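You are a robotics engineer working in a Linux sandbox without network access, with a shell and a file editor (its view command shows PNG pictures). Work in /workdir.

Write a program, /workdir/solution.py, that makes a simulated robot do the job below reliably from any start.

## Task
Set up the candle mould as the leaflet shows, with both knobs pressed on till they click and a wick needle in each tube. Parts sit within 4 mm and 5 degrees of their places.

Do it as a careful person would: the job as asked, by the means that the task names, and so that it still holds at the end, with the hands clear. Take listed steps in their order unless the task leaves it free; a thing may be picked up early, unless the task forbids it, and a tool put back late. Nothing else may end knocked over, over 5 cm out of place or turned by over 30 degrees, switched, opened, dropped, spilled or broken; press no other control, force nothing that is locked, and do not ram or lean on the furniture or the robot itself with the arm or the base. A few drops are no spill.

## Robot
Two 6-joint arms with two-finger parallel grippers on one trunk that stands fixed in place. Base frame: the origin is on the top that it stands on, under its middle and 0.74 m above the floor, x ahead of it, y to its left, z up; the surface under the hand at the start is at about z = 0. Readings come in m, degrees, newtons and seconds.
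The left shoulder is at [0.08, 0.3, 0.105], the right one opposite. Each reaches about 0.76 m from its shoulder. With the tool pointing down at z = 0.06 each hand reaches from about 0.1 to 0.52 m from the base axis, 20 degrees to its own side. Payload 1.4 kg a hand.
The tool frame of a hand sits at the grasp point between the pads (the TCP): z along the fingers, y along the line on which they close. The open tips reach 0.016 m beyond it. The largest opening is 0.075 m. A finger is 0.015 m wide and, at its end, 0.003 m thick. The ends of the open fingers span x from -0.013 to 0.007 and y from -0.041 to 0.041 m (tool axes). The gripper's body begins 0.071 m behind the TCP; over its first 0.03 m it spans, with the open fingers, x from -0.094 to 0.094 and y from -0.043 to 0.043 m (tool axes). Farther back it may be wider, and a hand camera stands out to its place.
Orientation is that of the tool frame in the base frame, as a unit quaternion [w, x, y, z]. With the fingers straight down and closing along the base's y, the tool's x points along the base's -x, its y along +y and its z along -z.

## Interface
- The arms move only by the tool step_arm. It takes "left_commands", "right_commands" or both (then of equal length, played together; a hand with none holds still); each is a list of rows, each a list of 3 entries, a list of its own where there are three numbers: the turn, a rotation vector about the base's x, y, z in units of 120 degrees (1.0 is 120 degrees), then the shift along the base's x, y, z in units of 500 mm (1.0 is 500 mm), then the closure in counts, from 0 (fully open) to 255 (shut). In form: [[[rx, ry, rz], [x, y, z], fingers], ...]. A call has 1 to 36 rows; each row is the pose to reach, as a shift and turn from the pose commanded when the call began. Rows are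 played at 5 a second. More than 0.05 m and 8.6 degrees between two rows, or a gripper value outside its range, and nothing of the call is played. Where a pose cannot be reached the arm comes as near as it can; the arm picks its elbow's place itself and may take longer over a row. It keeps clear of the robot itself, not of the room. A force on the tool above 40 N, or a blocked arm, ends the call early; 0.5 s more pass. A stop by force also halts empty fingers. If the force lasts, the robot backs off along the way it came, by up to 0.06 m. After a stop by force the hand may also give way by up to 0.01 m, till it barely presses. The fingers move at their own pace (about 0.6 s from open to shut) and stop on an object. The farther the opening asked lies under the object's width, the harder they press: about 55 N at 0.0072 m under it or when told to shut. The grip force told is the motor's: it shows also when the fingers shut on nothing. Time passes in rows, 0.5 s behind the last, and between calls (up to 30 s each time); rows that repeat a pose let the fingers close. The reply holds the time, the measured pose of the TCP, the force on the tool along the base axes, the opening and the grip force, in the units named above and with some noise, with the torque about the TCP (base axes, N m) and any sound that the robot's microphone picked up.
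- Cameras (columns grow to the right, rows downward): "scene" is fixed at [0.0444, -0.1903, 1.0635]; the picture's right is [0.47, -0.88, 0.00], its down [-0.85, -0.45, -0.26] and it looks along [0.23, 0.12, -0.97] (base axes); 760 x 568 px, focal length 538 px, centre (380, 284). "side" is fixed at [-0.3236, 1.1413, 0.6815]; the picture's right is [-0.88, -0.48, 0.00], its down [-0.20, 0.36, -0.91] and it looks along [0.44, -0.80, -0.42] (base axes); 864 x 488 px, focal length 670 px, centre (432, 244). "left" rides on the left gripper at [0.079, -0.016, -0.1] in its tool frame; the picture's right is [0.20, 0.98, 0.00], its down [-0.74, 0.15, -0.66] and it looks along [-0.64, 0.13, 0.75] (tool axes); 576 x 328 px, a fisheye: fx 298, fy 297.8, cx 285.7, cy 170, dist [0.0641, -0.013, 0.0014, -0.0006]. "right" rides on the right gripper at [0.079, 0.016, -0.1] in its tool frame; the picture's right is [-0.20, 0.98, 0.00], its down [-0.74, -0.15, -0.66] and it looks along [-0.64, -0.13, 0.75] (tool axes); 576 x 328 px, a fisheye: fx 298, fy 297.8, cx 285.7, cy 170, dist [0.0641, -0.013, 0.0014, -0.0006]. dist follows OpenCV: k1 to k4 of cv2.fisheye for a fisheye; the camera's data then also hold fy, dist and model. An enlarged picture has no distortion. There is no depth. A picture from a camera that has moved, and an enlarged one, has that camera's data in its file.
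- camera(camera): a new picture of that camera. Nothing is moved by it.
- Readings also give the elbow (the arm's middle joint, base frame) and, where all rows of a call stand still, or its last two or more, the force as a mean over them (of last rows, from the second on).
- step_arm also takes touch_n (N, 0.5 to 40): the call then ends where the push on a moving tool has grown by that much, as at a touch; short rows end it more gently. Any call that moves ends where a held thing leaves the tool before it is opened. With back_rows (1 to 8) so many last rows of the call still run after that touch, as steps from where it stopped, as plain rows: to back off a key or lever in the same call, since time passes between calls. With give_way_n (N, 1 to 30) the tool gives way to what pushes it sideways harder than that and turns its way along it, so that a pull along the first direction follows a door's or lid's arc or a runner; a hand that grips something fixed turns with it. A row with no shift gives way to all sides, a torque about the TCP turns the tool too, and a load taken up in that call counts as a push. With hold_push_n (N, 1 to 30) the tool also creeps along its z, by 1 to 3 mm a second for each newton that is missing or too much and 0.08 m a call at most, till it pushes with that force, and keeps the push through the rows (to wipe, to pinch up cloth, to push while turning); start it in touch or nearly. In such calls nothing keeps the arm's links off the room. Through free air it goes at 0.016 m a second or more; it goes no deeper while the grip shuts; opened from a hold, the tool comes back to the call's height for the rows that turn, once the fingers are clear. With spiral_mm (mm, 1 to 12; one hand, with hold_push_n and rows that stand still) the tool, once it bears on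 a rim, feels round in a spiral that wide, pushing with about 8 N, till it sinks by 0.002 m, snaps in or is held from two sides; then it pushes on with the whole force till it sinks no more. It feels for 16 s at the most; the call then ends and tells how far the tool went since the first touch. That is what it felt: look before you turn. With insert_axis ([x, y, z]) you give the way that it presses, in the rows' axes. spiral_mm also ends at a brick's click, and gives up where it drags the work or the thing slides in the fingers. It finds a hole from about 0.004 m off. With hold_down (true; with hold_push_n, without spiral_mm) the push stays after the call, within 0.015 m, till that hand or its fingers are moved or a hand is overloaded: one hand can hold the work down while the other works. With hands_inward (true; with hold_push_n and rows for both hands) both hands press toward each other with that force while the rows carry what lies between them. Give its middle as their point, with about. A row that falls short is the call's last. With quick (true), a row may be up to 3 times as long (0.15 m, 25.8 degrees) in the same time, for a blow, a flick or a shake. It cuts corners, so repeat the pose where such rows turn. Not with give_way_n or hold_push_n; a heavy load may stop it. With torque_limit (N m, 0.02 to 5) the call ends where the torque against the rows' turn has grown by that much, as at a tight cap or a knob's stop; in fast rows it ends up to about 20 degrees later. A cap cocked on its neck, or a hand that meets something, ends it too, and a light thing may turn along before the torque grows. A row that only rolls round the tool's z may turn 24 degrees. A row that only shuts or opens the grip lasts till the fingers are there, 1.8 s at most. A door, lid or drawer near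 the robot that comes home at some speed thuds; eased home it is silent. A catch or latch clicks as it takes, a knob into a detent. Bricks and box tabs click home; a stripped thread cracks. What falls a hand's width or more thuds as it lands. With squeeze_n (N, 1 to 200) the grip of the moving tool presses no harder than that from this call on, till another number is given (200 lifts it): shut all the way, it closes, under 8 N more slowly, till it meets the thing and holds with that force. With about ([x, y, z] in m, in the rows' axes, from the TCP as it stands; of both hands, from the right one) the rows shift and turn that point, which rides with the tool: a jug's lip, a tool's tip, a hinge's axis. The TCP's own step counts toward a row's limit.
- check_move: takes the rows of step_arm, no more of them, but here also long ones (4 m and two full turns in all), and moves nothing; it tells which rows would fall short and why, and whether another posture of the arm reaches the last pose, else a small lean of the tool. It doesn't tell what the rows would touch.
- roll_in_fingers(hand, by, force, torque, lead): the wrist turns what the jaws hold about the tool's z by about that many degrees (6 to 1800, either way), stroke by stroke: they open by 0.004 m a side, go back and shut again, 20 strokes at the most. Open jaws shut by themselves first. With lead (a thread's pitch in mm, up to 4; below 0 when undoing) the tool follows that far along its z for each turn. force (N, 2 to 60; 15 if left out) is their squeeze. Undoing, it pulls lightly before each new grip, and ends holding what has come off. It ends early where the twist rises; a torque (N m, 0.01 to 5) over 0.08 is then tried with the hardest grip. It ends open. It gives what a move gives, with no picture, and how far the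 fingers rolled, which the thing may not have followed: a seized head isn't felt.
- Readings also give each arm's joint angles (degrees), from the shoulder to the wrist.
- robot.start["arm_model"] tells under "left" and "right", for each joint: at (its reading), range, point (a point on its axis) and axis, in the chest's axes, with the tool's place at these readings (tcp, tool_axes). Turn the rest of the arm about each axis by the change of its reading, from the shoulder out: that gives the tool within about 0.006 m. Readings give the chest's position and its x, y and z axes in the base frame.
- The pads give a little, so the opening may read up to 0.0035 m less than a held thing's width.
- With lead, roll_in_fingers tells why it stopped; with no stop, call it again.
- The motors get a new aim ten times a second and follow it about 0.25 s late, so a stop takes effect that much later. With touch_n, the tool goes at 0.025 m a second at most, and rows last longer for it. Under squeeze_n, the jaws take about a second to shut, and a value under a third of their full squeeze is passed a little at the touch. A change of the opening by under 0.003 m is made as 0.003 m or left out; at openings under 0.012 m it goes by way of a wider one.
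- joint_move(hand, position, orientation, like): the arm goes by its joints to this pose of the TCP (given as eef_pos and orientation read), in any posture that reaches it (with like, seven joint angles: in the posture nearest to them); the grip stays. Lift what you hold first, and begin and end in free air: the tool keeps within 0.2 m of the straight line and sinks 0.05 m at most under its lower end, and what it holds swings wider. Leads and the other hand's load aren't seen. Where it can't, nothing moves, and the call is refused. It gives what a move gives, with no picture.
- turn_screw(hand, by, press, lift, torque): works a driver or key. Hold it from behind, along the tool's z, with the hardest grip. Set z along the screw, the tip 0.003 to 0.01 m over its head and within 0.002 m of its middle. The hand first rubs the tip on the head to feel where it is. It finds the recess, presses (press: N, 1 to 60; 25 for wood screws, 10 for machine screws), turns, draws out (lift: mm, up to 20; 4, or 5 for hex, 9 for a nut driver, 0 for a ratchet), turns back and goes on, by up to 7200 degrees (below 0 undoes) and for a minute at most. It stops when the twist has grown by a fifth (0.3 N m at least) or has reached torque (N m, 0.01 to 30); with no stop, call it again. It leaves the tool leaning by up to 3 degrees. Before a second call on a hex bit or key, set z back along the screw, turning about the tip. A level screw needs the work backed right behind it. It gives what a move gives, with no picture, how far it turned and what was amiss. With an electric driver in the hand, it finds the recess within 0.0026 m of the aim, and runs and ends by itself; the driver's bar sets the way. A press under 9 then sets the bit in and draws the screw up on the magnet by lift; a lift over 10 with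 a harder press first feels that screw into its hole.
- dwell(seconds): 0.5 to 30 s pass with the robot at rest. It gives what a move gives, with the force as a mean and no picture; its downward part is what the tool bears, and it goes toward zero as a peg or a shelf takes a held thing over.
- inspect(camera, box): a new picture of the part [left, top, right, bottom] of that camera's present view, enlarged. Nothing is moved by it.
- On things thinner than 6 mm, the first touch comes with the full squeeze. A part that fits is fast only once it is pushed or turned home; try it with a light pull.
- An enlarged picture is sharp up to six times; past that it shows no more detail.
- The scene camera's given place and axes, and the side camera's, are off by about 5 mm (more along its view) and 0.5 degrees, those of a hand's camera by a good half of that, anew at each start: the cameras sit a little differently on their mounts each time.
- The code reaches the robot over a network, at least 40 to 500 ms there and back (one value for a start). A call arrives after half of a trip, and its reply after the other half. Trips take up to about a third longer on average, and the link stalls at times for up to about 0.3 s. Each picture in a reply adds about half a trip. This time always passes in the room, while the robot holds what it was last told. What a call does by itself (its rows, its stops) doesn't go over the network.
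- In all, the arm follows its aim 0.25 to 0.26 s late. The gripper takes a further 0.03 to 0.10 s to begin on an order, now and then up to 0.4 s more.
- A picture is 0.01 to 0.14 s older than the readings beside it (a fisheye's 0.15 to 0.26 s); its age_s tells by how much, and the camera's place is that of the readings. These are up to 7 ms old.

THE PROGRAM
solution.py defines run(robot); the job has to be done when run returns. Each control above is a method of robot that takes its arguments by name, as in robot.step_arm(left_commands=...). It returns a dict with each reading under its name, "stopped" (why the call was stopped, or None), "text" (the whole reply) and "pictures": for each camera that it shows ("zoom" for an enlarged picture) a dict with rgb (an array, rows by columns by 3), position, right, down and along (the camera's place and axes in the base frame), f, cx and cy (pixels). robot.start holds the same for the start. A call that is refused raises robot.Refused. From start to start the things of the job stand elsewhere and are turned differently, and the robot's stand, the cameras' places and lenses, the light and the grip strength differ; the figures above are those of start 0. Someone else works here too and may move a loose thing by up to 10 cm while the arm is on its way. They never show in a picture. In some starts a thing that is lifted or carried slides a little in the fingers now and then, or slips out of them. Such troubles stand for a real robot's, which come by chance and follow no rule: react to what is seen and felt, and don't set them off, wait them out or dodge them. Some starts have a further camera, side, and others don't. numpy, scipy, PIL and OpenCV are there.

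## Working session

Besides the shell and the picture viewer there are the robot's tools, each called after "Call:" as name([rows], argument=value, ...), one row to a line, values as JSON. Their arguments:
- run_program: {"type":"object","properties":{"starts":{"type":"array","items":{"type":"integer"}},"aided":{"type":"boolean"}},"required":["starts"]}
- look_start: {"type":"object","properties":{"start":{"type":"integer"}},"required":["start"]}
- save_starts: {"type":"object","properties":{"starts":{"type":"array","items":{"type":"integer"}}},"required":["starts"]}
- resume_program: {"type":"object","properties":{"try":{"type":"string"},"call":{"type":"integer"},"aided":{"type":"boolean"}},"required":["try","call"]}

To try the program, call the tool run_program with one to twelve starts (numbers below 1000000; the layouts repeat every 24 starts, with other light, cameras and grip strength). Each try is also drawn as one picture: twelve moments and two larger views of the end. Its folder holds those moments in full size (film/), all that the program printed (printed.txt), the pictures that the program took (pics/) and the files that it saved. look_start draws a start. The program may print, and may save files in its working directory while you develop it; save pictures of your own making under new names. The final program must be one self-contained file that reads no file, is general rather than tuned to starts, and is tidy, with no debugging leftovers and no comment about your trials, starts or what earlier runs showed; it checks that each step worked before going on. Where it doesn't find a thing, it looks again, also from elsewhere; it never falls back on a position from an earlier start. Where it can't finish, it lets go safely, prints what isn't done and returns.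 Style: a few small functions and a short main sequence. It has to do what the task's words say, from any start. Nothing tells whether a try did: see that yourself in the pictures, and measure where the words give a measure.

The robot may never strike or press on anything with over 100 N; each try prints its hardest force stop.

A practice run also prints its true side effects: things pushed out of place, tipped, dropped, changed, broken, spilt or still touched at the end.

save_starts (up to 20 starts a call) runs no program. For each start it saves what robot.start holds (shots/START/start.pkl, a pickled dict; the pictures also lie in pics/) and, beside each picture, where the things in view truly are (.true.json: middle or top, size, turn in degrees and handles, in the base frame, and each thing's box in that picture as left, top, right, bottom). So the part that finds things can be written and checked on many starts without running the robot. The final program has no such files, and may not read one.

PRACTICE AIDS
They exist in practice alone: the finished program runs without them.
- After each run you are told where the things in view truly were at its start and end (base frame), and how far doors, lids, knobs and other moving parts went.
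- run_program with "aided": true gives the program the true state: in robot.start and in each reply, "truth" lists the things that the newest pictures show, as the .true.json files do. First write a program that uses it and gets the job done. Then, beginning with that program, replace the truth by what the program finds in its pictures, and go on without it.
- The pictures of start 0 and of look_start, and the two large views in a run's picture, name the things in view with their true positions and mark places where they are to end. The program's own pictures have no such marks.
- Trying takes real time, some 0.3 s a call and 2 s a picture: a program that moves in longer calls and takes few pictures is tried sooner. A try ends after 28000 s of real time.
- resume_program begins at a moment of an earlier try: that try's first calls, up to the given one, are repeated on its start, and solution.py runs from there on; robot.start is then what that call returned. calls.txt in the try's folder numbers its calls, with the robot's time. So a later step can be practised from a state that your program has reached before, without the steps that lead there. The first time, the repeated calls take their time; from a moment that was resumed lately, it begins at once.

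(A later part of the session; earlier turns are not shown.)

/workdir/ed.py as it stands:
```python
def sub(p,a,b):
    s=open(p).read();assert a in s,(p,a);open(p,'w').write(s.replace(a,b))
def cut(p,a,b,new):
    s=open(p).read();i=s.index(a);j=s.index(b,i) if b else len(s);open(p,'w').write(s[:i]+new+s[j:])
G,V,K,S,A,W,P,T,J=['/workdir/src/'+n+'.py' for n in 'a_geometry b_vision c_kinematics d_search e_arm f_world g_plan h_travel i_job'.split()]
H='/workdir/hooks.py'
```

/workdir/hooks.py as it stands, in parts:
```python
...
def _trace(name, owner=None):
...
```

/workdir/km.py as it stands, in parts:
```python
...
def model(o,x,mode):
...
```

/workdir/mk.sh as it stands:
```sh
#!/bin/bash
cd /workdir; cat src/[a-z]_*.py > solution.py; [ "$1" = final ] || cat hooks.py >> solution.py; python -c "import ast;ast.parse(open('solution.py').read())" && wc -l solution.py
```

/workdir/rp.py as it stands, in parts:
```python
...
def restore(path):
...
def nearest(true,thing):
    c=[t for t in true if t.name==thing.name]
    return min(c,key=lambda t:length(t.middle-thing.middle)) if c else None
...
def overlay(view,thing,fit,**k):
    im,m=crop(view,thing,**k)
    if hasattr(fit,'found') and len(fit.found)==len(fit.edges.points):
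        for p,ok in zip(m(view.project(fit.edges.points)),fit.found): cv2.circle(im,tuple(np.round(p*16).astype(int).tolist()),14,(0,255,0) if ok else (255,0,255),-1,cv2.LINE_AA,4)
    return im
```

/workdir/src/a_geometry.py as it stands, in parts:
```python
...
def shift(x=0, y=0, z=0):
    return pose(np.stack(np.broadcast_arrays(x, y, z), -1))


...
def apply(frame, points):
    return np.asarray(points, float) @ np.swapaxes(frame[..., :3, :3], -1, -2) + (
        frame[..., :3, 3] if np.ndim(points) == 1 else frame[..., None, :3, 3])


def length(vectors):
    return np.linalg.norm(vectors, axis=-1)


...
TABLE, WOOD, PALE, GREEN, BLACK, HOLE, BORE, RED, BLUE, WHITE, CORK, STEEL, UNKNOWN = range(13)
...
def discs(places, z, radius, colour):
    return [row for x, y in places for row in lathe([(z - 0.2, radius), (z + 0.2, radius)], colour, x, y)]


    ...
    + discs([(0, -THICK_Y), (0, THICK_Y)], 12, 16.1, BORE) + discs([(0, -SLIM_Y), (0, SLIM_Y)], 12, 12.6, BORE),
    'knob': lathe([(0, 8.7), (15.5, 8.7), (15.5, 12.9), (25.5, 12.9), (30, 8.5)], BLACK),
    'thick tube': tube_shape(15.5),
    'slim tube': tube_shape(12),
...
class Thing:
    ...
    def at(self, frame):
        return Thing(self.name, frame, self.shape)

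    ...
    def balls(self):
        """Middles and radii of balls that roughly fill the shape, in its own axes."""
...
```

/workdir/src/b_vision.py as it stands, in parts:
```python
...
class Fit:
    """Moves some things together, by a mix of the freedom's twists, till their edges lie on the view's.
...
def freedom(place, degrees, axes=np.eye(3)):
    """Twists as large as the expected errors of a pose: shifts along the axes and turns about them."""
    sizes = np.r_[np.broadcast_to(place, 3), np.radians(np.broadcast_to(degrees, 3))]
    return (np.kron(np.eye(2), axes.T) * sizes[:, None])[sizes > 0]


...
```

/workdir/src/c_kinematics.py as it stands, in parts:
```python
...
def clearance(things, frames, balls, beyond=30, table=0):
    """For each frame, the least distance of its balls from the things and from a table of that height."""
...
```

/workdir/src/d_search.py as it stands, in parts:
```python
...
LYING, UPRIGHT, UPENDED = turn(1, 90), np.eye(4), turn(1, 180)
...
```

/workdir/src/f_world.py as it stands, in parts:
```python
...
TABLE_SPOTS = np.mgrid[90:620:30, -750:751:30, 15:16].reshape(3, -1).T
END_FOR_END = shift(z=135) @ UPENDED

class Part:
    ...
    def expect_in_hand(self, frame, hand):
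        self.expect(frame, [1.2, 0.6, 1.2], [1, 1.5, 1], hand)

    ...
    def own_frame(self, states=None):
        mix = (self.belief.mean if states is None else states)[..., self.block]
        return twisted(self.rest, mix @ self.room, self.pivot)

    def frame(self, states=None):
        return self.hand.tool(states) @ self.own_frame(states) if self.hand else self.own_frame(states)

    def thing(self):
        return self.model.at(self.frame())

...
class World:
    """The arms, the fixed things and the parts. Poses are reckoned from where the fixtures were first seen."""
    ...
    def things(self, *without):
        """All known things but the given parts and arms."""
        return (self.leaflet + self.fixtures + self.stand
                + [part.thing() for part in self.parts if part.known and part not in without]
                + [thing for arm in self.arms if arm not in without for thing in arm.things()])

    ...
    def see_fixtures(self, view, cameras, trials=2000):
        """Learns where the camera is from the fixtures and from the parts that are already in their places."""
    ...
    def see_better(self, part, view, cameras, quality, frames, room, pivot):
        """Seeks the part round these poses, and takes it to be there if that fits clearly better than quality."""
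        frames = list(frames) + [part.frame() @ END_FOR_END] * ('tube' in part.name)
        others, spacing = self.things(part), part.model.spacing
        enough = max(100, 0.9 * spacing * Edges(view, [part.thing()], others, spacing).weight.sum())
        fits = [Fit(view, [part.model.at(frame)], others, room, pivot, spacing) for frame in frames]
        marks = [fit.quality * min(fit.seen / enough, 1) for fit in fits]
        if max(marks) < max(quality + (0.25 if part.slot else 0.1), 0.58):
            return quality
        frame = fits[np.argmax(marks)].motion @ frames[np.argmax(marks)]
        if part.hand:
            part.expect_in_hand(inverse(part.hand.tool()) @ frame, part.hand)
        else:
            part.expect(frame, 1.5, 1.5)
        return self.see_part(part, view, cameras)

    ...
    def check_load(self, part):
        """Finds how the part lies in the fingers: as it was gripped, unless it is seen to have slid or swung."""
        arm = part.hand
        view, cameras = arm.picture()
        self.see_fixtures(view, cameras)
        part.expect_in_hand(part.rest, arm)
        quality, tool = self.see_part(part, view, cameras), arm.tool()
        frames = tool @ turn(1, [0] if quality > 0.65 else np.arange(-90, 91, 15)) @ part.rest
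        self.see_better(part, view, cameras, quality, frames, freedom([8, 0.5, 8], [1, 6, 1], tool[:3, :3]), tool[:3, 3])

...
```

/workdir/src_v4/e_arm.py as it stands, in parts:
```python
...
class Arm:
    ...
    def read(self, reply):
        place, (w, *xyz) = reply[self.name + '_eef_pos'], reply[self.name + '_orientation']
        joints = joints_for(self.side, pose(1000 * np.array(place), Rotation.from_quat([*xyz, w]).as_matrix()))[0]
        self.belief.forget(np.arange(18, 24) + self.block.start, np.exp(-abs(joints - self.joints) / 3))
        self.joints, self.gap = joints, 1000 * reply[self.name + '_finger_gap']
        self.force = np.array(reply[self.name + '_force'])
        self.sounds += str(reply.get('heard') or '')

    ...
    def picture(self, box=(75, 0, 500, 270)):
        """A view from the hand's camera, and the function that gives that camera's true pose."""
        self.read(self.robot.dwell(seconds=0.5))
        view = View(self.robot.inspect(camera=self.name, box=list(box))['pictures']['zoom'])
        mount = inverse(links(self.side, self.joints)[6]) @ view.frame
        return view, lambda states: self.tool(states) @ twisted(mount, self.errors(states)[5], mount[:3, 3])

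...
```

View /workdir/pics/v.png

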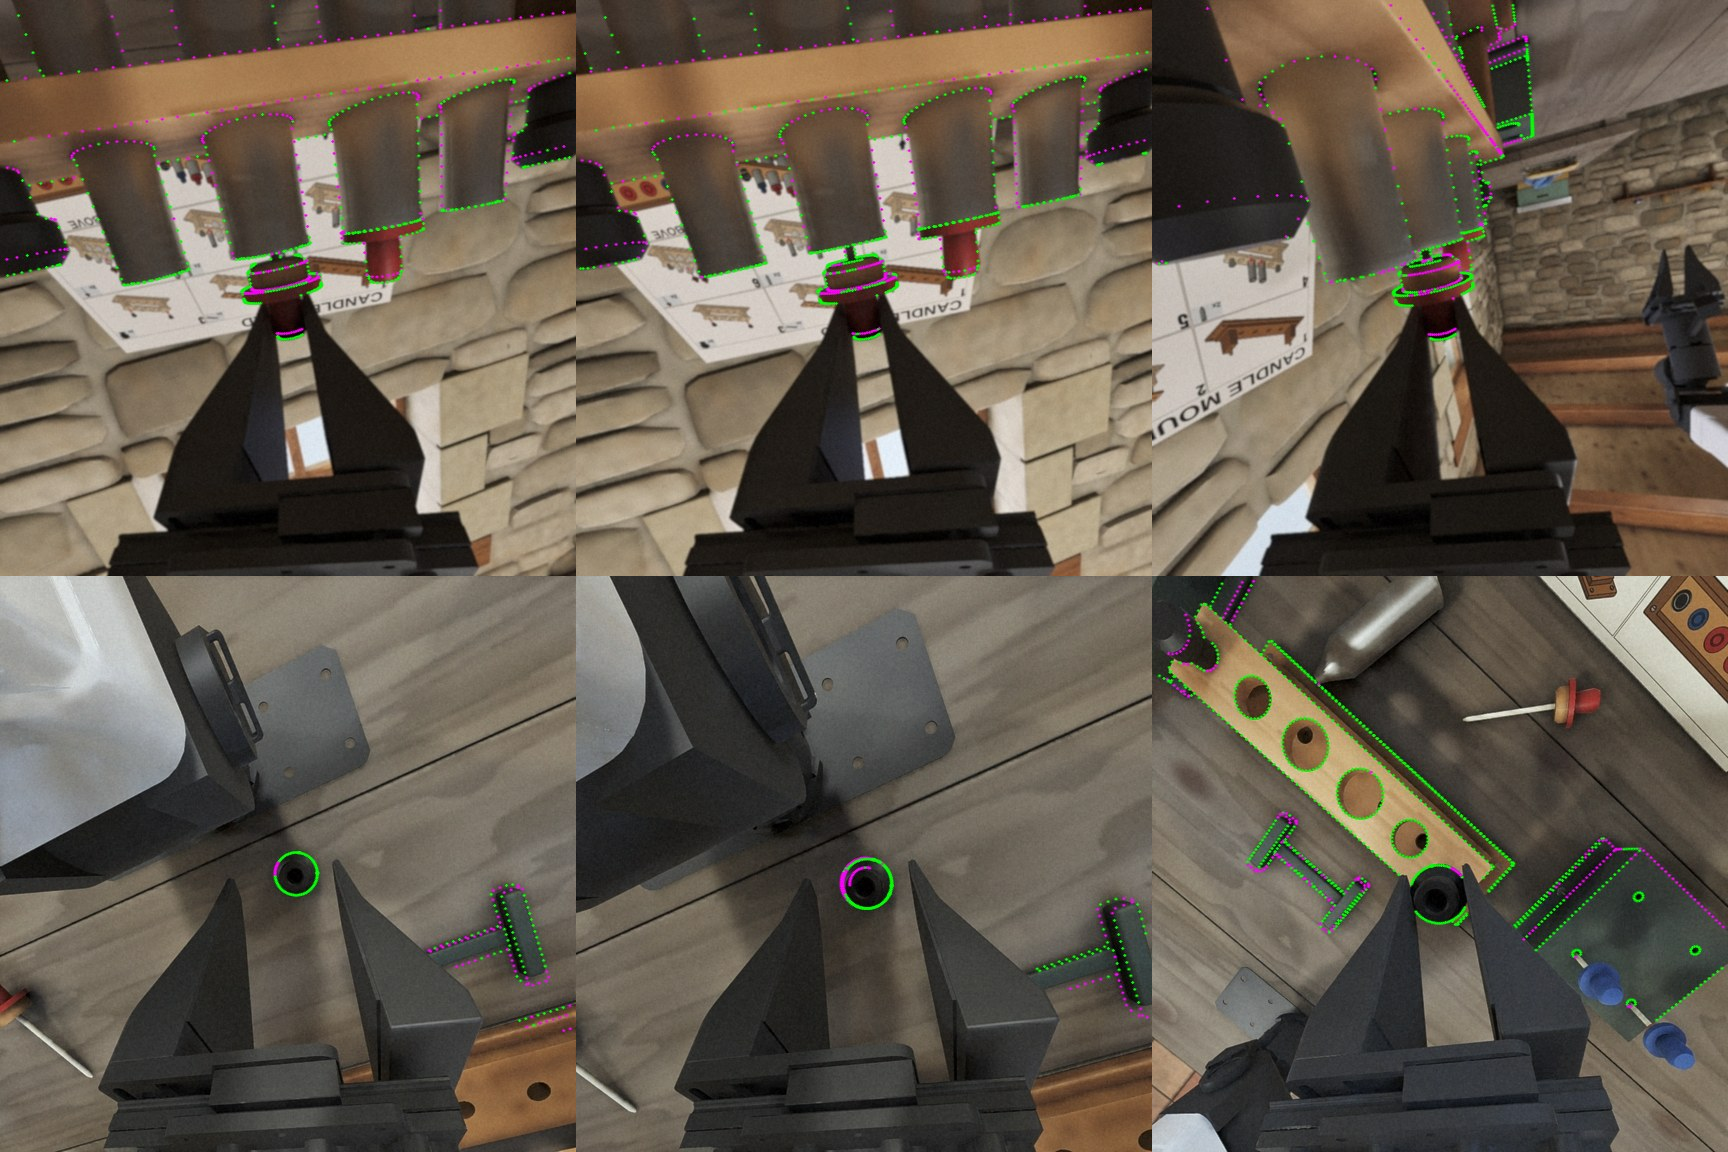

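```bash
cd /workdir && export OMP_NUM_THREADS=1 OPENBLAS_NUM_THREADS=1 && cat looks.py && python - <<'E'
from ed import *
sub(G,"(25.5, 12.9), (30, 8.5)], BLACK),","(25.5, 12.9), (30, 8.5)], BLACK)\n    + discs([(0, 0)], 0, 4, HOLE),")
sub(W,"END_FOR_END = shift(z=135) @ UPENDED","END_FOR_END = {name: [shift(z=z) @ UPENDED] for name, z in (('knob', 30), ('thick tube', 135), ('slim tube', 135))}")
sub(W,"[part.frame() @ END_FOR_END] * ('tube' in part.name)","[part.frame() @ flip for flip in END_FOR_END.get(part.name, [])]")
E
cat > t_knob.py <<'E'
import sys;sys.path.insert(0,'/workdir')
from rp import *
ims=[]
for d in sys.argv[1:]:
    name,w,args,true=restore('runs/'+d+'.pkl')
    part=args[-1];arm=args[0] if name=='confirm' else part.hand
    view,cams=arm.picture();w.see_fixtures(view,cams);t=nearest(true,part.thing());col=[]
    for fr in (t.frame,t.frame@END_FOR_END['knob'][0]):
        fit=Fit(view,[part.model.at(fr)],w.things(part),freedom([6,6,2],2),t.middle,part.model.spacing)
        print(d,'axis',fr[:3,2],'q %.2f seen %.0f'%(fit.quality,fit.seen),(apply(fit.motion,t.middle)-t.middle))
        col.append(overlay(view,t,fit,img=np.clip(view.rgb*2.5,0,255).astype(np.uint8),size=300))
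    ims.append(np.vstack(col))
Image.fromarray(np.hstack(ims)).save('pics/v.png')
E
python t_knob.py 026_start30/d02{3,4,6,7} 026_start33/d0{17,26}
```

```text
"""replay all hand looks of some runs; report the ones that end far from the truth"""
import sys;sys.path.insert(0,'/workdir')
from rp import *
from multiprocessing import Pool
def one(f):
    name,w,args,true=restore(f)
    if name=='scene_picture': return
    part=args[0] if name=='check_load' else args[1];p0=part.thing();r=getattr(w,name)(*args);t=nearest(true,part.thing())
    if t is None: return
    return f[14:-4],name,part.name,bool(part.slot),r,length(t.middle-p0.middle),length(t.middle-part.thing().middle),np.degrees(np.arccos(min(1,abs(t.axis@part.thing().axis))))
if __name__=='__main__':
    with Pool(2) as p: R=[r for r in p.map(one,sum([dumps(a) for a in sys.argv[1:]],[]),4) if r]
    print(len(R),np.percentile([r[6] for r in R],[50,90,99]))
    for r in R:
        if r[6]>4.5 or r[4] is False: print(*r[:5],'%.0f -> %.1f mm %.0f deg'%r[5:])
026_start30/d023 axis [-0.  0. -1.] q 0.93 seen 166 [-2.35  0.57  1.63]
026_start30/d023 axis [ 0. -0.  1.] q 0.92 seen 127 [-2.75  0.85 -4.49]
026_start30/d024 axis [-0.  0. -1.] q 0.77 seen 174 [-2.76  0.77  0.74]
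026_start30/d024 axis [ 0. -0.  1.] q 0.85 seen 125 [-3.21  0.96 -5.94]
026_start30/d026 axis [-0.02  0.01 -1.  ] q 0.72 seen 150 [-2.23  0.5   0.92]
026_start30/d026 axis [ 0.02 -0.01  1.  ] q 0.87 seen 93 [-2.71  0.74 -7.23]
026_start30/d027 axis [ 0.04  0.04 -1.  ] q 0.34 seen 159 [ 1.72 -0.01  1.47]
026_start30/d027 axis [-0.04 -0.04  1.  ] q 0.66 seen 81 [ 2.2  -0.07 -5.08]
026_start33/d017 axis [0. 0. 1.] q 0.98 seen 224 [ 1.52 -3.26  1.85]
026_start33/d017 axis [-0.  0. -1.] q 0.31 seen 311 [ 8.24 -5.75  3.57]
026_start33/d026 axis [0. 0. 1.] q 0.97 seen 167 [ 1.56  0.89 -1.59]
026_start33/d026 axis [ 0.  0. -1.] q 0.45 seen 286 [4.19 1.77 4.5 ]
```

View /workdir/pics/v.png

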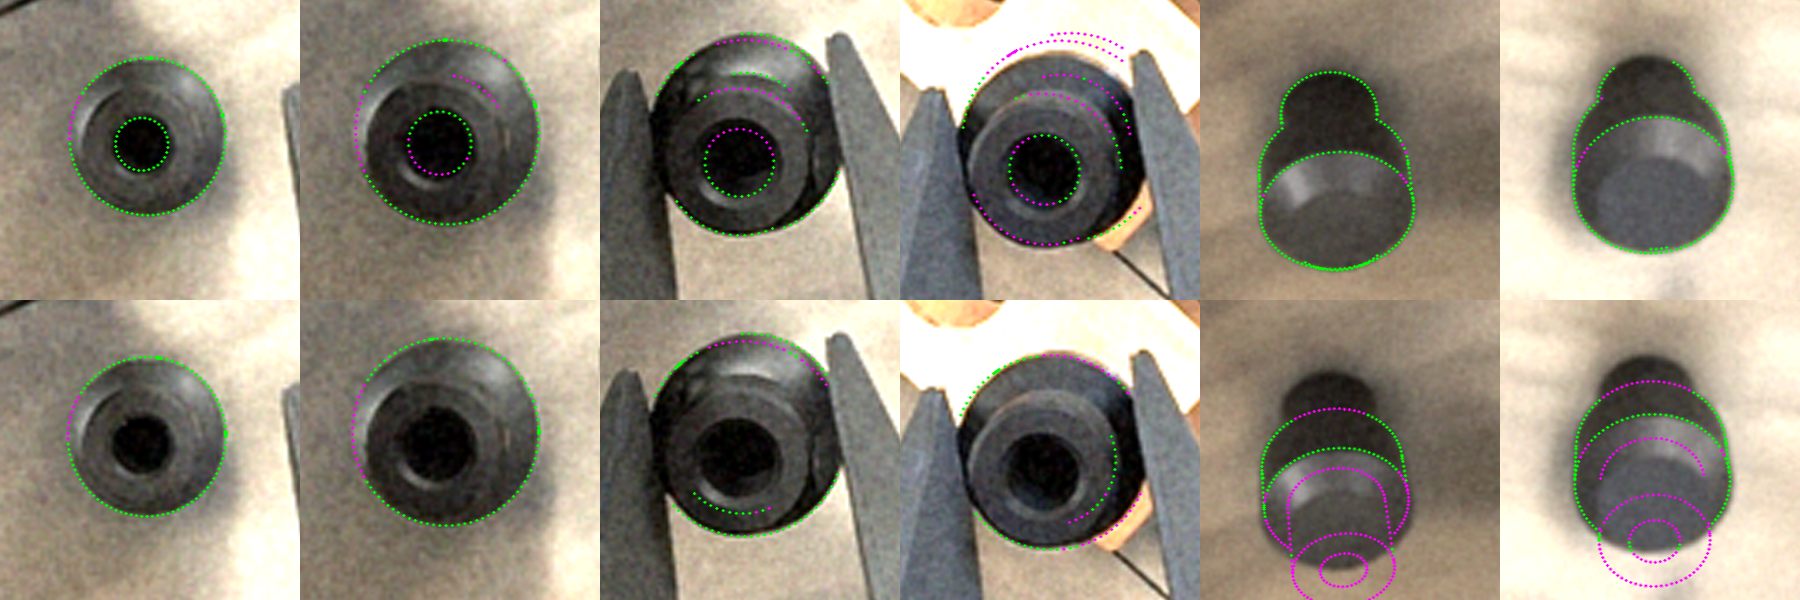

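```bash
cd /workdir && export OMP_NUM_THREADS=1 OPENBLAS_NUM_THREADS=1 && python - <<'E'
from ed import *
sub(W,'''        marks = [fit.quality * min(fit.seen / enough, 1) for fit in fits]
''','''        frames = np.array([fit.motion for fit in fits]) @ frames
        above_table = clearance([], frames, part.model.balls()) > -5
        marks = above_table * [fit.quality * min(fit.seen / enough, 1) for fit in fits]
''')
sub(W,"frame = fits[np.argmax(marks)].motion @ frames[np.argmax(marks)]","frame = frames[marks.argmax()]")
sub(W,"if max(marks) < max(quality","if marks.max() < max(quality")
E
timeout 575 python looks.py '026_*'
```

```text
654 [ 1.27  2.93 26.13]
026_start30/d021 confirm knob False False 106 -> 106.3 mm 1 deg
026_start30/d025 confirm knob False True 10 -> 10.1 mm 3 deg
026_start30/d026 check_load knob False None 10 -> 9.3 mm 3 deg
026_start30/d027 check_load knob False None 11 -> 11.4 mm 3 deg
026_start30/d028 check_load knob False None 11 -> 11.2 mm 3 deg
026_start38/d030 confirm thick tube False True 1 -> 5.7 mm 2 deg
026_start38/d031 confirm thick tube False True 6 -> 5.4 mm 2 deg
026_start38/d046 confirm thick tube False True 19 -> 19.8 mm 2 deg
026_start38/d047 confirm thick tube False True 20 -> 19.5 mm 3 deg
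026_start38/d048 check_load thick tube False None 20 -> 17.5 mm 25 deg
026_start38/d074 check_load slim tube False None 2 -> 10.0 mm 5 deg
026_start38/d075 check_load slim tube False None 10 -> 8.9 mm 3 deg
026_start47/d039 confirm thick tube False False 25 -> 25.1 mm 41 deg
026_start47/d043 confirm thick tube False False 470 -> 469.9 mm 89 deg
026_start47/d047 confirm thick tube False False 463 -> 463.3 mm 90 deg
026_start47/d049 confirm thick tube False False 27 -> 27.3 mm 32 deg
026_start47/d053 confirm thick tube False False 515 -> 515.4 mm 89 deg
026_start47/d060 confirm thick tube False False 481 -> 480.6 mm 89 deg
026_start47/d064 confirm thick tube False False 538 -> 538.1 mm 89 deg
026_start59/d087 check_load red needle False None 5 -> 4.8 mm 1 deg
026_start59/d089 check_load red needle False None 7 -> 5.2 mm 7 deg
026_start59/d091 check_load red needle False None 4 -> 4.5 mm 1 deg
026_start59/d092 check_load red needle False None 5 -> 5.1 mm 1 deg
```

```bash
cd /workdir && export OMP_NUM_THREADS=1 OPENBLAS_NUM_THREADS=1 && grep -n "survey\|TROUBLE\|> carry\|> put\|part thick tube\|part slim\|lost\|!!" runs/026_start38/log.txt | sed -n '8,90p' | cut -c1-180; python - <<'E'
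from PIL import Image
fs=[('38',30),('38',46),('38',47),('38',48),('38',74),('38',75)]
im=Image.new('RGB',(576*3,576*2))
for k,(s,n) in enumerate(fs): im.paste(Image.open('runs/026_start%s/v%03d.jpg'%(s,n)),(576*(k%3),576*(k//3)))
im.save('pics/v.png')
E
```

```text
69:> carry  knob[118.  44.  15.] move(left cost 0.6 lean 10 at [ 3.4  0.  28.5])to[ -0. 108. 102.] call 90 t269
83:  > put  knob[118.  44.  70.] to[ -0. 108. 102.] call 110 t284
98:      !! call 137 step_arm None ['heard: snap']
104:> carry  knob[ 166. -220.   15.] move(right cost 0.7 lean 20 at [ 4.6  0.  27.8])to[  -0. -108.  102.] call 144 t313
118:  > put  knob[ 167. -223.   71.] to[  -0. -108.  102.] call 166 t327
133:      !! call 193 step_arm None ['heard: snap']
139:> carry  thick tube[-59. 434.  15.] move(left cost 1.3 lean 50 at [  7.4   0.  112.6])to[-0. 24. 69.] call 200 t357
144:    v26 part thick tube ok q0.89 len414 moved [1.2 2.5 0.4] [ 0.  -0.3 -3.2] err [-0.1 -0.1 -0.4] true [-58. 437.  16.] yaw -85.0 tilt 90
147:    v27 part thick tube ok q0.94 len403 moved [-0.1  0.1  0.2] [-0. -0. -0.] err [ 0.  -0.1 -0.2] true [-58. 437.  16.] yaw -85.0 tilt 90
153:  > put  thick tube[-58. 436.  69.] to[-0. 24. 69.] call 222 t371
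155:    v28 part thick tube ok q0.85 len345 moved [ 0.5  0.2 -0.4] [ 0.  -0.1  0.2] err [0.8 1.  0.5] true [-58. 435.  68.] yaw -85.0 tilt 89
156:    !! call 225 step_arm stopped in row 8 (left hand): the held thing left the tool; the commanded pose is now the measured one ['heard: thud']
157:    TROUBLE the left arm stopped in row 8 (left hand): the held thing left the tool; the commanded pose is now the measured one
158:  TROUBLE the left arm stopped in row 8 (left hand): the held thing left the tool; the commanded pose is now the measured one
166:  > survey  call 234 t380
168:    v29 part thick tube ok q0.81 len416 moved [-0.1  0.2 -0.3] [0.  0.3 0.2] err [-0.8  0.6 -0.8] true [-92. 519.  16.] yaw -95.0 tilt 90
170:> carry  thick tube[-93. 520.  15.] move(left cost 0.8 lean 50 at [  7.4   0.  105.6])to[-0. 24. 69.] call 238 t406
175:    v30 part thick tube ok q0.58 len408 moved [ 1.4  4.4 -1.2] [0.1 1.2 0.2] err [ 0.5  5.  -2.1] true [-92. 519.  16.] yaw -95.0 tilt 90
178:    v31 part thick tube ok q0.62 len402 moved [ 0.  -0.2  0.2] [-0.  -0.1 -0.3] err [ 0.6  4.8 -1.8] true [-92. 519.  16.] yaw -95.0 tilt 90
179:    v31 part thick tube ok q0.78 len314 moved [0.  0.1 0.1] [-0.  -0.   0.1] err [ -1.2   1.2 -19.6] true [-92. 519.  16.] yaw -95.0 tilt 90
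180:    TROUBLE the thick tube does not lie as planned
181:  TROUBLE the thick tube does not lie as planned
187:  > survey  call 255 t418
192:> carry  thick tube[140. 361.  15.] move(left cost 3.1 lean 100 at [ 7.5  0.  76.6])to[-133.  239.   16.] call 259 t443
197:    v33 part thick tube ok q0.90 len347 moved [ 0.5  1.3 -0.2] [-0.5  0.4 -0.2] err [ 0.1  1.6 -0.6] true [140. 361.  15.] yaw -41.0 tilt 90
200:    v34 part thick tube ok q0.79 len342 moved [ 0.3 -0.2  0. ] [ 0. -0. -0.] err [ 0.2  1.5 -0.5] true [140. 361.  15.] yaw -41.0 tilt 90
206:  > put  thick tube[140. 362.  68.] to[-133.  239.   16.] call 279 t455
208:    v35 part thick tube ok q0.71 len255 moved [ 0.7  0.1 -1.2] [ 0.7 -0.6  0.4] err [ 0.3  1.4 -1.1] true [140. 361.  69.] yaw -41.0 tilt 90
211:      v36 part thick tube ok q0.83 len257 moved [ 0.5  0.4 -1.8] [1.7 0.4 0.5] err [-0.6  1.7 -2.2] true [-131.  238.   77.] yaw 12.0 tilt 91
221:    v37 part thick tube ok q0.93 len348 moved [-0.1  0.3  0. ] [ 0.4  0.1 -0.5] err [ 0.   0.6 -0.5] true [-133.  239.   16.] yaw 12.0 tilt 90
223:> carry  thick tube[-133.  240.   16.] move(left cost 1.1 lean 60 at [  7.9   0.  104.3])to[-0. 24. 69.] call 302 t479
228:    v38 part thick tube ok q0.92 len397 moved [-0.2 -0.6  0.8] [-0.4 -0.1  0.2] err [-0.2 -0.   0.3] true [-133.  239.   16.] yaw 12.0 tilt 90
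231:    v39 part thick tube ok q0.91 len380 moved [ 0.1 -0.1  0.4] [-0.2 -0.   0. ] err [-0.1 -0.2  0.7] true [-133.  239.   16.] yaw 12.0 tilt 90
238:  > put  thick tube[-134.  238.   71.] to[-0. 24. 69.] call 321 t493
240:    v40 part thick tube ok q0.83 len284 moved [-0.1  0.7 -1.7] [ 1.4  0.3 -0.1] err [-0.8  0.8 -0.4] true [-133.  238.   70.] yaw 13.0 tilt 90
243:      v41 part thick tube ok q0.94 len273 moved [ 0.1 -0.7  0.2] [-0.3  0.2  0. ] err [-0.8  0.2 -0.1] true [ -5.  27. 153.] yaw -167.0 tilt 3
247:        v42 part thick tube ok q0.93 len273 moved [ 0.1 -0.4  0.7] [-0.2  0.2  0. ] err [-1.  1.  0.] true [ -2.  25. 149.] yaw -168.0 tilt 2
250:        v43 part thick tube ok q0.95 len274 moved [ 0.4 -0.5  0.3] [-0.4  0.1  0. ] err [-1.   0.2 -0.1] true [  1.  24. 150.] yaw -168.0 tilt 1
254:        v44 part thick tube ok q0.99 len219 moved [ 0.5 -0.7  0.2] [-0.6  0.1 -0. ] err [-0.8  0.6  0.5] true [  0.  23. 127.] yaw -168.0 tilt 1
264:    v45 part thick tube ok q0.80 len200 moved [-0.1 -0.5  0.6] [-0.1  0.1 -0. ] err [-1.1 -0.5  0.7] true [ 1. 24. 69.] yaw -167.0 tilt 0
266:> carry  thick tube[-93. 521.  -3.] move(left cost 19.0 lean 80 at [ 12.2   0.  109.1])to[ -0. -24.  69.] call 367 t537
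271:    v46 part thick tube ok q0.64 len314 moved [-7.5 -0.6  1.1] [ 0.  -0.1  3.9] err [ -8.6   1.1 -18.3] true [-92. 519.  16.] yaw -95.0 tilt 90
274:    v47 part thick tube ok q0.59 len303 moved [ 0.  -0.1  0.4] [0.2 0.5 0.3] err [ -8.6   1.  -17.9] true [-92. 519.  16.] yaw -95.0 tilt 90
279:  > put  thick tube[-101.  519.   52.] to[ -0. -24.  69.] call 391 t550
281:    v48 part thick tube ok q0.60 len258 moved [-0.  -0.7  2.1] [-0.1 -1.4 -0.7] err [ -9.9   1.4 -14.9] true [-91. 517.  69.] yaw 62.0 tilt 89
284:      v49 part thick tube ok q0.56 len260 moved [-0.8  0.3  0.3] [ 0.4  0.3 -0. ] err [16.   0.1 10.2] true [-16. -25. 149.] yaw -180.0 tilt 1
285:      v49 part thick tube ok q0.94 len225 moved [ 0.4 -0.  -0.6] [-0.3 -1.5  0. ] err [0.7 0.3 2.5] true [-16. -25. 149.] yaw -180.0 tilt 1
289:        v50 part thick tube ok q0.87 len228 moved [ 0.4  0.1 -0.4] [ 0.1 -0.7 -0. ] err [0.8 0.7 2.4] true [ -2. -26. 148.] yaw -179.0 tilt 2
292:        v51 part thick tube ok q0.93 len225 moved [ 0.3  0.2 -0.6] [-0.  -1.5 -0. ] err [0.6 0.1 2.5] true [  0. -24. 148.] yaw -178.0 tilt 4
296:        v52 part thick tube ok q0.87 len224 moved [-0.4  0.3 -1.2] [-0.  -0.8 -0. ] err [-0.4  0.4  1.5] true [ -1. -25. 124.] yaw -179.0 tilt 2
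299:        v53 part thick tube ok q0.90 len227 moved [ 1.  -0.2  0.1] [-0.  -1.2  0. ] err [1.3 1.1 2.4] true [  0. -26. 125.] yaw -179.0 tilt 3
300:        !! call 417 step_arm stopped in row 1 (left hand): the held thing left the tool; the commanded pose is now the measured one []
301:        TROUBLE the left arm stopped in row 1 (left hand): the held thing left the tool; the commanded pose is now the measured one
302:      TROUBLE the left arm stopped in row 1 (left hand): the held thing left the tool; the commanded pose is now the measured one
304:    TROUBLE the left arm stopped in row 1 (left hand): the held thing left the tool; the commanded pose is now the measured one
305:  TROUBLE the left arm stopped in row 1 (left hand): the held thing left the tool; the commanded pose is now the measured one
312:  > survey  call 426 t585
314:    v54 part thick tube ok q0.81 len227 moved [ 0.1  0.2 -0. ] [ 0.1 -0.1  0. ] err [-0.4  2.3 24.1] true [  1. -24.  69.] yaw -162.0 tilt 0
316:> carry  thick tube[  1. -22.  93.] move(left cost 0.4 lean 30 at [  3.7   0.  104.5])to[ -0. -24.  69.] call 430 t603
321:    v55 part thick tube FAIL q0.43 len317 moved [0. 0. 0.] [0. 0. 0.] err [-0.4  2.3 24.1] true [  1. -24.  69.] yaw -162.0 tilt 0
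322:    v55 part thick tube ok q0.90 len271 moved [-0.   0.1 -0.3] [0.3 0.  0. ] err [-0.6 -0.7 -0. ] true [  1. -24.  69.] yaw -162.0 tilt 0
325:    v56 part thick tube ok q0.94 len254 moved [ 0.  -0.   0.1] [-0.1 -0.1  0. ] err [-0.5 -0.8  0.1] true [  1. -24.  69.] yaw -162.0 tilt 0
332:  > put  thick tube[  1. -24. 136.] to[ -0. -24.  69.] call 452 t619
334:    v57 part thick tube ok q0.94 len243 moved [ 0.3  1.  -0.8] [0.5 0.1 0. ] err [-0.9 -0.1 -0.4] true [  2. -23. 135.] yaw -161.0 tilt 0
337:      v58 part thick tube ok q0.91 len312 moved [-0.1  0.9 -0.7] [ 0.5  0.3 -0. ] err [-0.3 -0.2 -0.5] true [  1. -23. 159.] yaw -153.0 tilt 1
341:        v59 part thick tube ok q0.91 len314 moved [ 0.   1.  -0.6] [ 0.6  0.4 -0. ] err [-0.7 -0.4  0.2] true [  1. -23. 150.] yaw -153.0 tilt 1
345:        v60 part thick tube ok q0.94 len263 moved [-0.3  1.1  0.2] [ 0.1  0.3 -0. ] err [-0.7  0.3  0.4] true [  0. -25. 128.] yaw -153.0 tilt 0
348:        v61 part thick tube ok q0.88 len265 moved [-0.1  0.9  0.1] [-0.2  0.3 -0. ] err [-0.8 -0.2  0.6] true [  1. -24. 126.] yaw -153.0 tilt 1
358:    v62 part thick tube ok q0.91 len266 moved [ 0.4 -0.4  0.3] [ 0.2 -0.3 -0. ] err [-0.6 -0.4  0.4] true [  1. -24.  69.] yaw -153.0 tilt 1
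360:> carry  slim tube[-21. 292.  67.] move(left cost 0.4 lean 30 at [  3.7   0.  104.5])to[-0. 69. 69.] call 499 t670
365:    v63 part slim tube ok q0.89 len312 moved [0.6 0.1 0.7] [ 0.2 -0.8  0. ] err [0.1 0.2 0.8] true [-21. 292.  67.] yaw -90.0 tilt 0
368:    v64 part slim tube ok q0.89 len309 moved [ 0.  -0.2  0. ] [-0.  -0.2 -0.1] err [0.1 0.1 0.9] true [-21. 292.  67.] yaw -90.0 tilt 0
374:  > put  slim tube[-22. 292. 123.] to[-0. 69. 69.] call 518 t683
376:    v65 part slim tube ok q0.85 len280 moved [-0.3 -0.5 -1.2] [-0.4  0.3  0. ] err [-0.7  0.3 -0.1] true [-21. 292. 122.] yaw -90.0 tilt 0
379:      v66 part slim tube ok q0.91 len278 moved [-0.3  0.8 -0.9] [0.5 0.4 0. ] err [-1.4  1.2 -0.7] true [  4.  70. 156.] yaw -165.0 tilt 1
383:        v67 part slim tube ok q0.93 len304 moved [-0.4  0.9 -0.4] [0.2 0.3 0. ] err [-1.6  0.8  0.2] true [  2.  69. 150.] yaw -165.0 tilt 0
387:        v68 part slim tube ok q0.88 len224 moved [-0.   0.3 -0.7] [-0.   0.1  0. ] err [-1.6  0.8 -0.2] true [  2.  67. 126.] yaw -165.0 tilt 0
390:        v69 part slim tube ok q0.89 len223 moved [-0.1  0.5 -1. ] [0.1 0.2 0. ] err [-1.2  1.4 -0.1] true [  1.  67. 126.] yaw -165.0 tilt 1
400:    v70 part slim tube ok q0.93 len235 moved [-0.3 -0.6  0.5] [-0.8 -0.2 -0. ] err [-0.3 -0.6  0.6] true [ 0. 69. 69.] yaw -165.0 tilt 0
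402:> carry  slim tube[-21. 228.  67.] move(left cost 0.4 lean 30 at [  3.7   0.  111.5])to[  0. -69.  69.] call 563 t721
407:    v71 part slim tube ok q0.95 len314 moved [ 0.3 -0.2  0.7] [ 0.3 -0.7  0. ] err [-0.2  0.1  0.9] true [-21. 228.  67.] yaw -90.0 tilt 0
410:    v72 part slim tube ok q0.87 len309 moved [ 0.  -0.1 -0.2] [ 0.   0.1 -0.1] err [-0.1  0.1  0.6] true [-21. 228.  67.] yaw -90.0 tilt 0
416:  > put  slim tube[-22. 228. 122.] to[  0. -69.  69.] call 582 t733
```

View /workdir/pics/v.png

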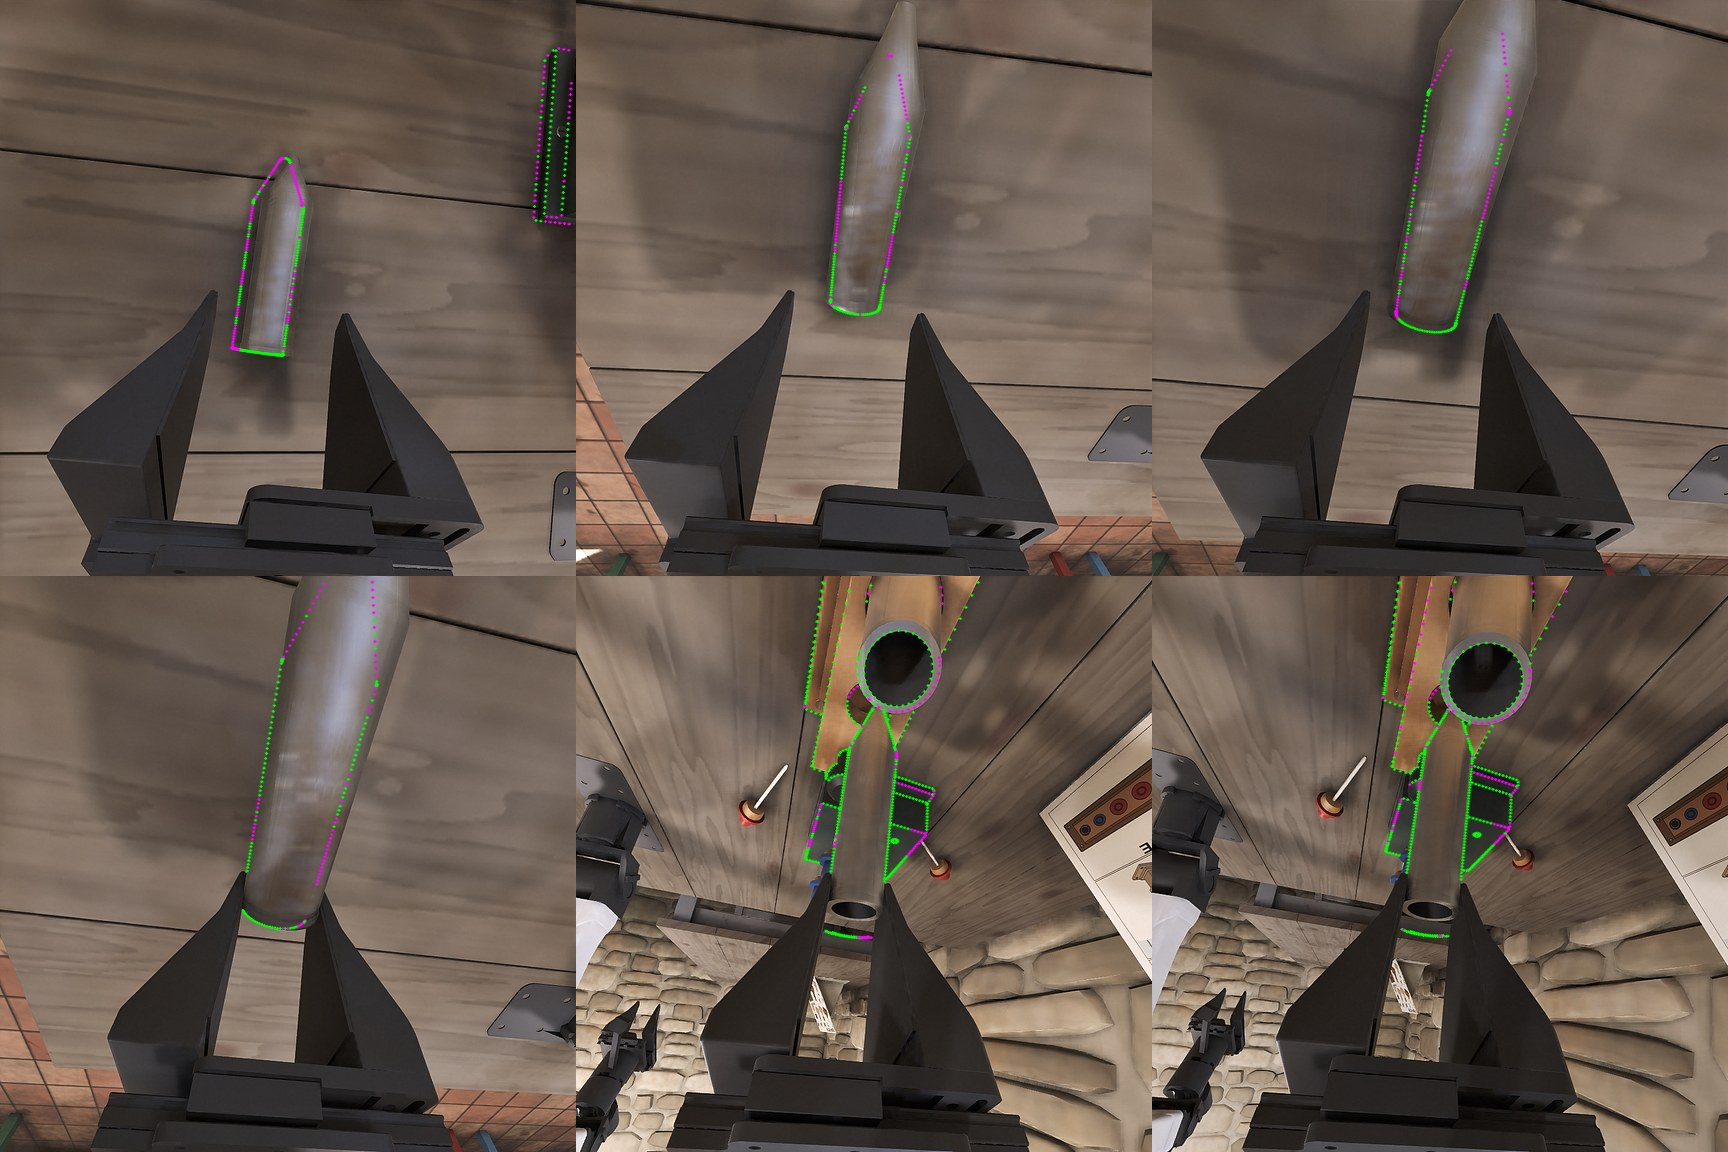

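```bash
cd /workdir && sed -n '416,452p' runs/026_start38/log.txt | grep -v "cmd" | cut -c1-170
```

```text
  > put  slim tube[-22. 228. 122.] to[  0. -69.  69.] call 582 t733
    v73 fixtures  ok q0.79 len2056 moved [-0.  -0.1 -0. ] [ 0.  0. -0.] 
    v73 part slim tube ok q0.82 len374 moved [-0.6  0.1 -6.8] [ 0.5 -0.5 -0. ] err [-1.4 -0.1  1.3] true [-21. 228. 114.] yaw -91.0 tilt 1
    > lower  slim tube[  4. -68. 152.]   call 585 t738
      v74 fixtures  ok q0.77 len1179 moved [ 0.5  0.6 -0.2] [ 0.1 -0.   0.1] 
      v74 part slim tube ok q0.86 len284 moved [-0.4  3.2  1.6] [ 3.4  0.4 -0. ] err [-2.   4.3  9.1] true [  6. -69. 151.] yaw -174.0 tilt 1
      > line_up  slim tube[  4. -65. 160.]  0 2 call 587 t740
        glide [-4.9 -0.4 -9.1] off [-0.2 -0.  -0.2] [ 0.4 -0.1  0. ] F [ 2.2 -1.7 -1.1] gap 23.1 lead 0.7 call 589
        v75 fixtures  ok q0.73 len1153 moved [ 0.1  0.3 -0.2] [0. 0. 0.] 
        v75 part slim tube ok q0.92 len272 moved [-0.2  2.7  0.5] [2.9 0.3 0. ] err [-1.4  4.6  7.7] true [  2. -73. 142.] yaw -174.0 tilt 3
      > line_up  slim tube[  1. -68. 150.]  24 1 call 591 t743
        glide [ -0.4  -0.6 -22.6] off [-0.4  2.6  0.1] [0.6 0.4 0.3] F [-0.1 -0.8 -1. ] gap 22.9 lead 1.7 call 594
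        v76 fixtures  ok q0.70 len1282 moved [-0.   0.2 -0.3] [0.1 0.1 0. ] 
        v76 part slim tube ok q0.70 len269 moved [ 0.2  1.3 -1.7] [ 1.3  0.  -0. ] err [-1.5  3.1  5.5] true [  1. -70. 119.] yaw -174.0 tilt 2
        v76 part slim tube ok q0.91 len277 moved [ 0.  -0.1 -0. ] [-0.  0. -0.] err [-0.9  0.8 -0.4] true [  1. -70. 119.] yaw -174.0 tilt 2
        settle 3.7 -> 1.1 in 5
        v77 fixtures  ok q0.70 len1262 moved [ 0.2 -0.   0. ] [-0. -0. -0.] 
        v77 part slim tube ok q0.85 len297 moved [-0.   0.3 -0.1] [0.2 0.1 0. ] err [-0.6  0.6 -0.6] true [  1. -70. 128.] yaw -175.0 tilt 0
      glide [ -0.5   0.3 -12.3] off [-0.1 -0.2  0.1] [ 0.3  0.  -0.1] F [ 0.   0.  -1.2] gap 22.9 lead 0.8 call 608
      > slide_down left 129.5 4 call 608 t754
        glide held [  0.    0.  -53.1] off [-0.8 -0.3  6.7] [-0.1 -0.4 -0.1] F [-1.   0.8 -1.8] gap 22.9 lead 0.8 call 623
        = True z 129.2
    > release  slim tube[ -1. -69.  69.]  to[  0. -69.  69.] call 623 t759
      glide [ 0.  0. 22.] off [-0.3 -0.1  2.1] [-0.3 -0.3 -0. ] F [-0.6  0.7 -1.6] gap 38.0 lead 0.4 call 627
      glide [ 0.  0. 33.] off [-0.6 -0.8  0.9] [-0.  -0.  -0.2] F [-1.1  1.6 -1.1] gap 38.0 lead 0.3 call 629
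    v78 fixtures  ok q0.75 len1621 moved [0.5 0.3 0.1] [-0.  -0.1  0.1] 
    v78 part slim tube ok q0.95 len224 moved [ 0.2 -0.9  0.4] [-1.1 -0.3 -0. ] err [-0.8 -0.9  0.5] true [  1. -69.  69.] yaw -175.0 tilt 0
> move_home   to[-0. 24. 97.] call 631 t763
> carry  red needle[ -71. -267.   10.] move(right cost 2.3 lean 50 at [ 11.6   0.  108.1])to[-0. 24. 97.] call 631 t765
  > take  red needle[ -71. -267.   10.] move(right cost 2.3 lean 50 at [ 11.6   0.  108.1])to[-0. 24. 97.] call 633 t768
    glide [-2.2  1.9 -2.3] off [ 0.3  0.2 -0.5] [ 0.3  0.1 -0.2] F [ 0.9 -1.3  0.4] gap 39.5 lead 0.4 call 637
    v79 fixtures  ok q0.50 len529 moved [ 0.7 -0.2  0.7] [-0.  -0.2 -0. ] 
    v79 part red needle ok q0.74 len485 moved [ 1.  -0.5  0.9] [ 1.  -0.5  0. ] err [-0.1 -0.4 -0. ] true [ -70. -267.   11.] yaw -22.0 tilt 80
    glide [ -0.1  -0.9 -33.4] off [ 0.3 -0.1 -0.2] [-0.1  0.  -0.1] F [1.  0.4 1.4] gap 39.5 lead 0.3 call 641
    v80 fixtures  ok q0.57 len366 moved [0.1 0.  0.1] [-0. -0.  0.] 
```

```bash
cd /workdir && python - <<'E'
from ed import *
sub(W,'''        part.expect_in_hand(part.rest, arm)
''','''        slid = length(apply(part.own_frame(), part.pivot_own) - part.pivot) > 4
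        part.expect_in_hand(part.own_frame() if slid else part.rest, arm)
'''.replace('part.pivot_own','GRIPS[part.name].spots[0]'))
E
cat >> hooks.py <<'E'
_BLIND = open('/workdir/blind.txt').read().split(',') if _os.path.exists('/workdir/blind.txt') else []
_seek = World.seek
def _sk(w, part, search, cameras):
    if not (search.view.size[0] > 1000 and part.name in _BLIND): _seek(w, part, search, cameras)
World.seek = _sk
_trace('glance', World)
E
printf 'knob,thick tube,red needle' > blind.txt; ./mk.sh
```

```text
1905 solution.py
```

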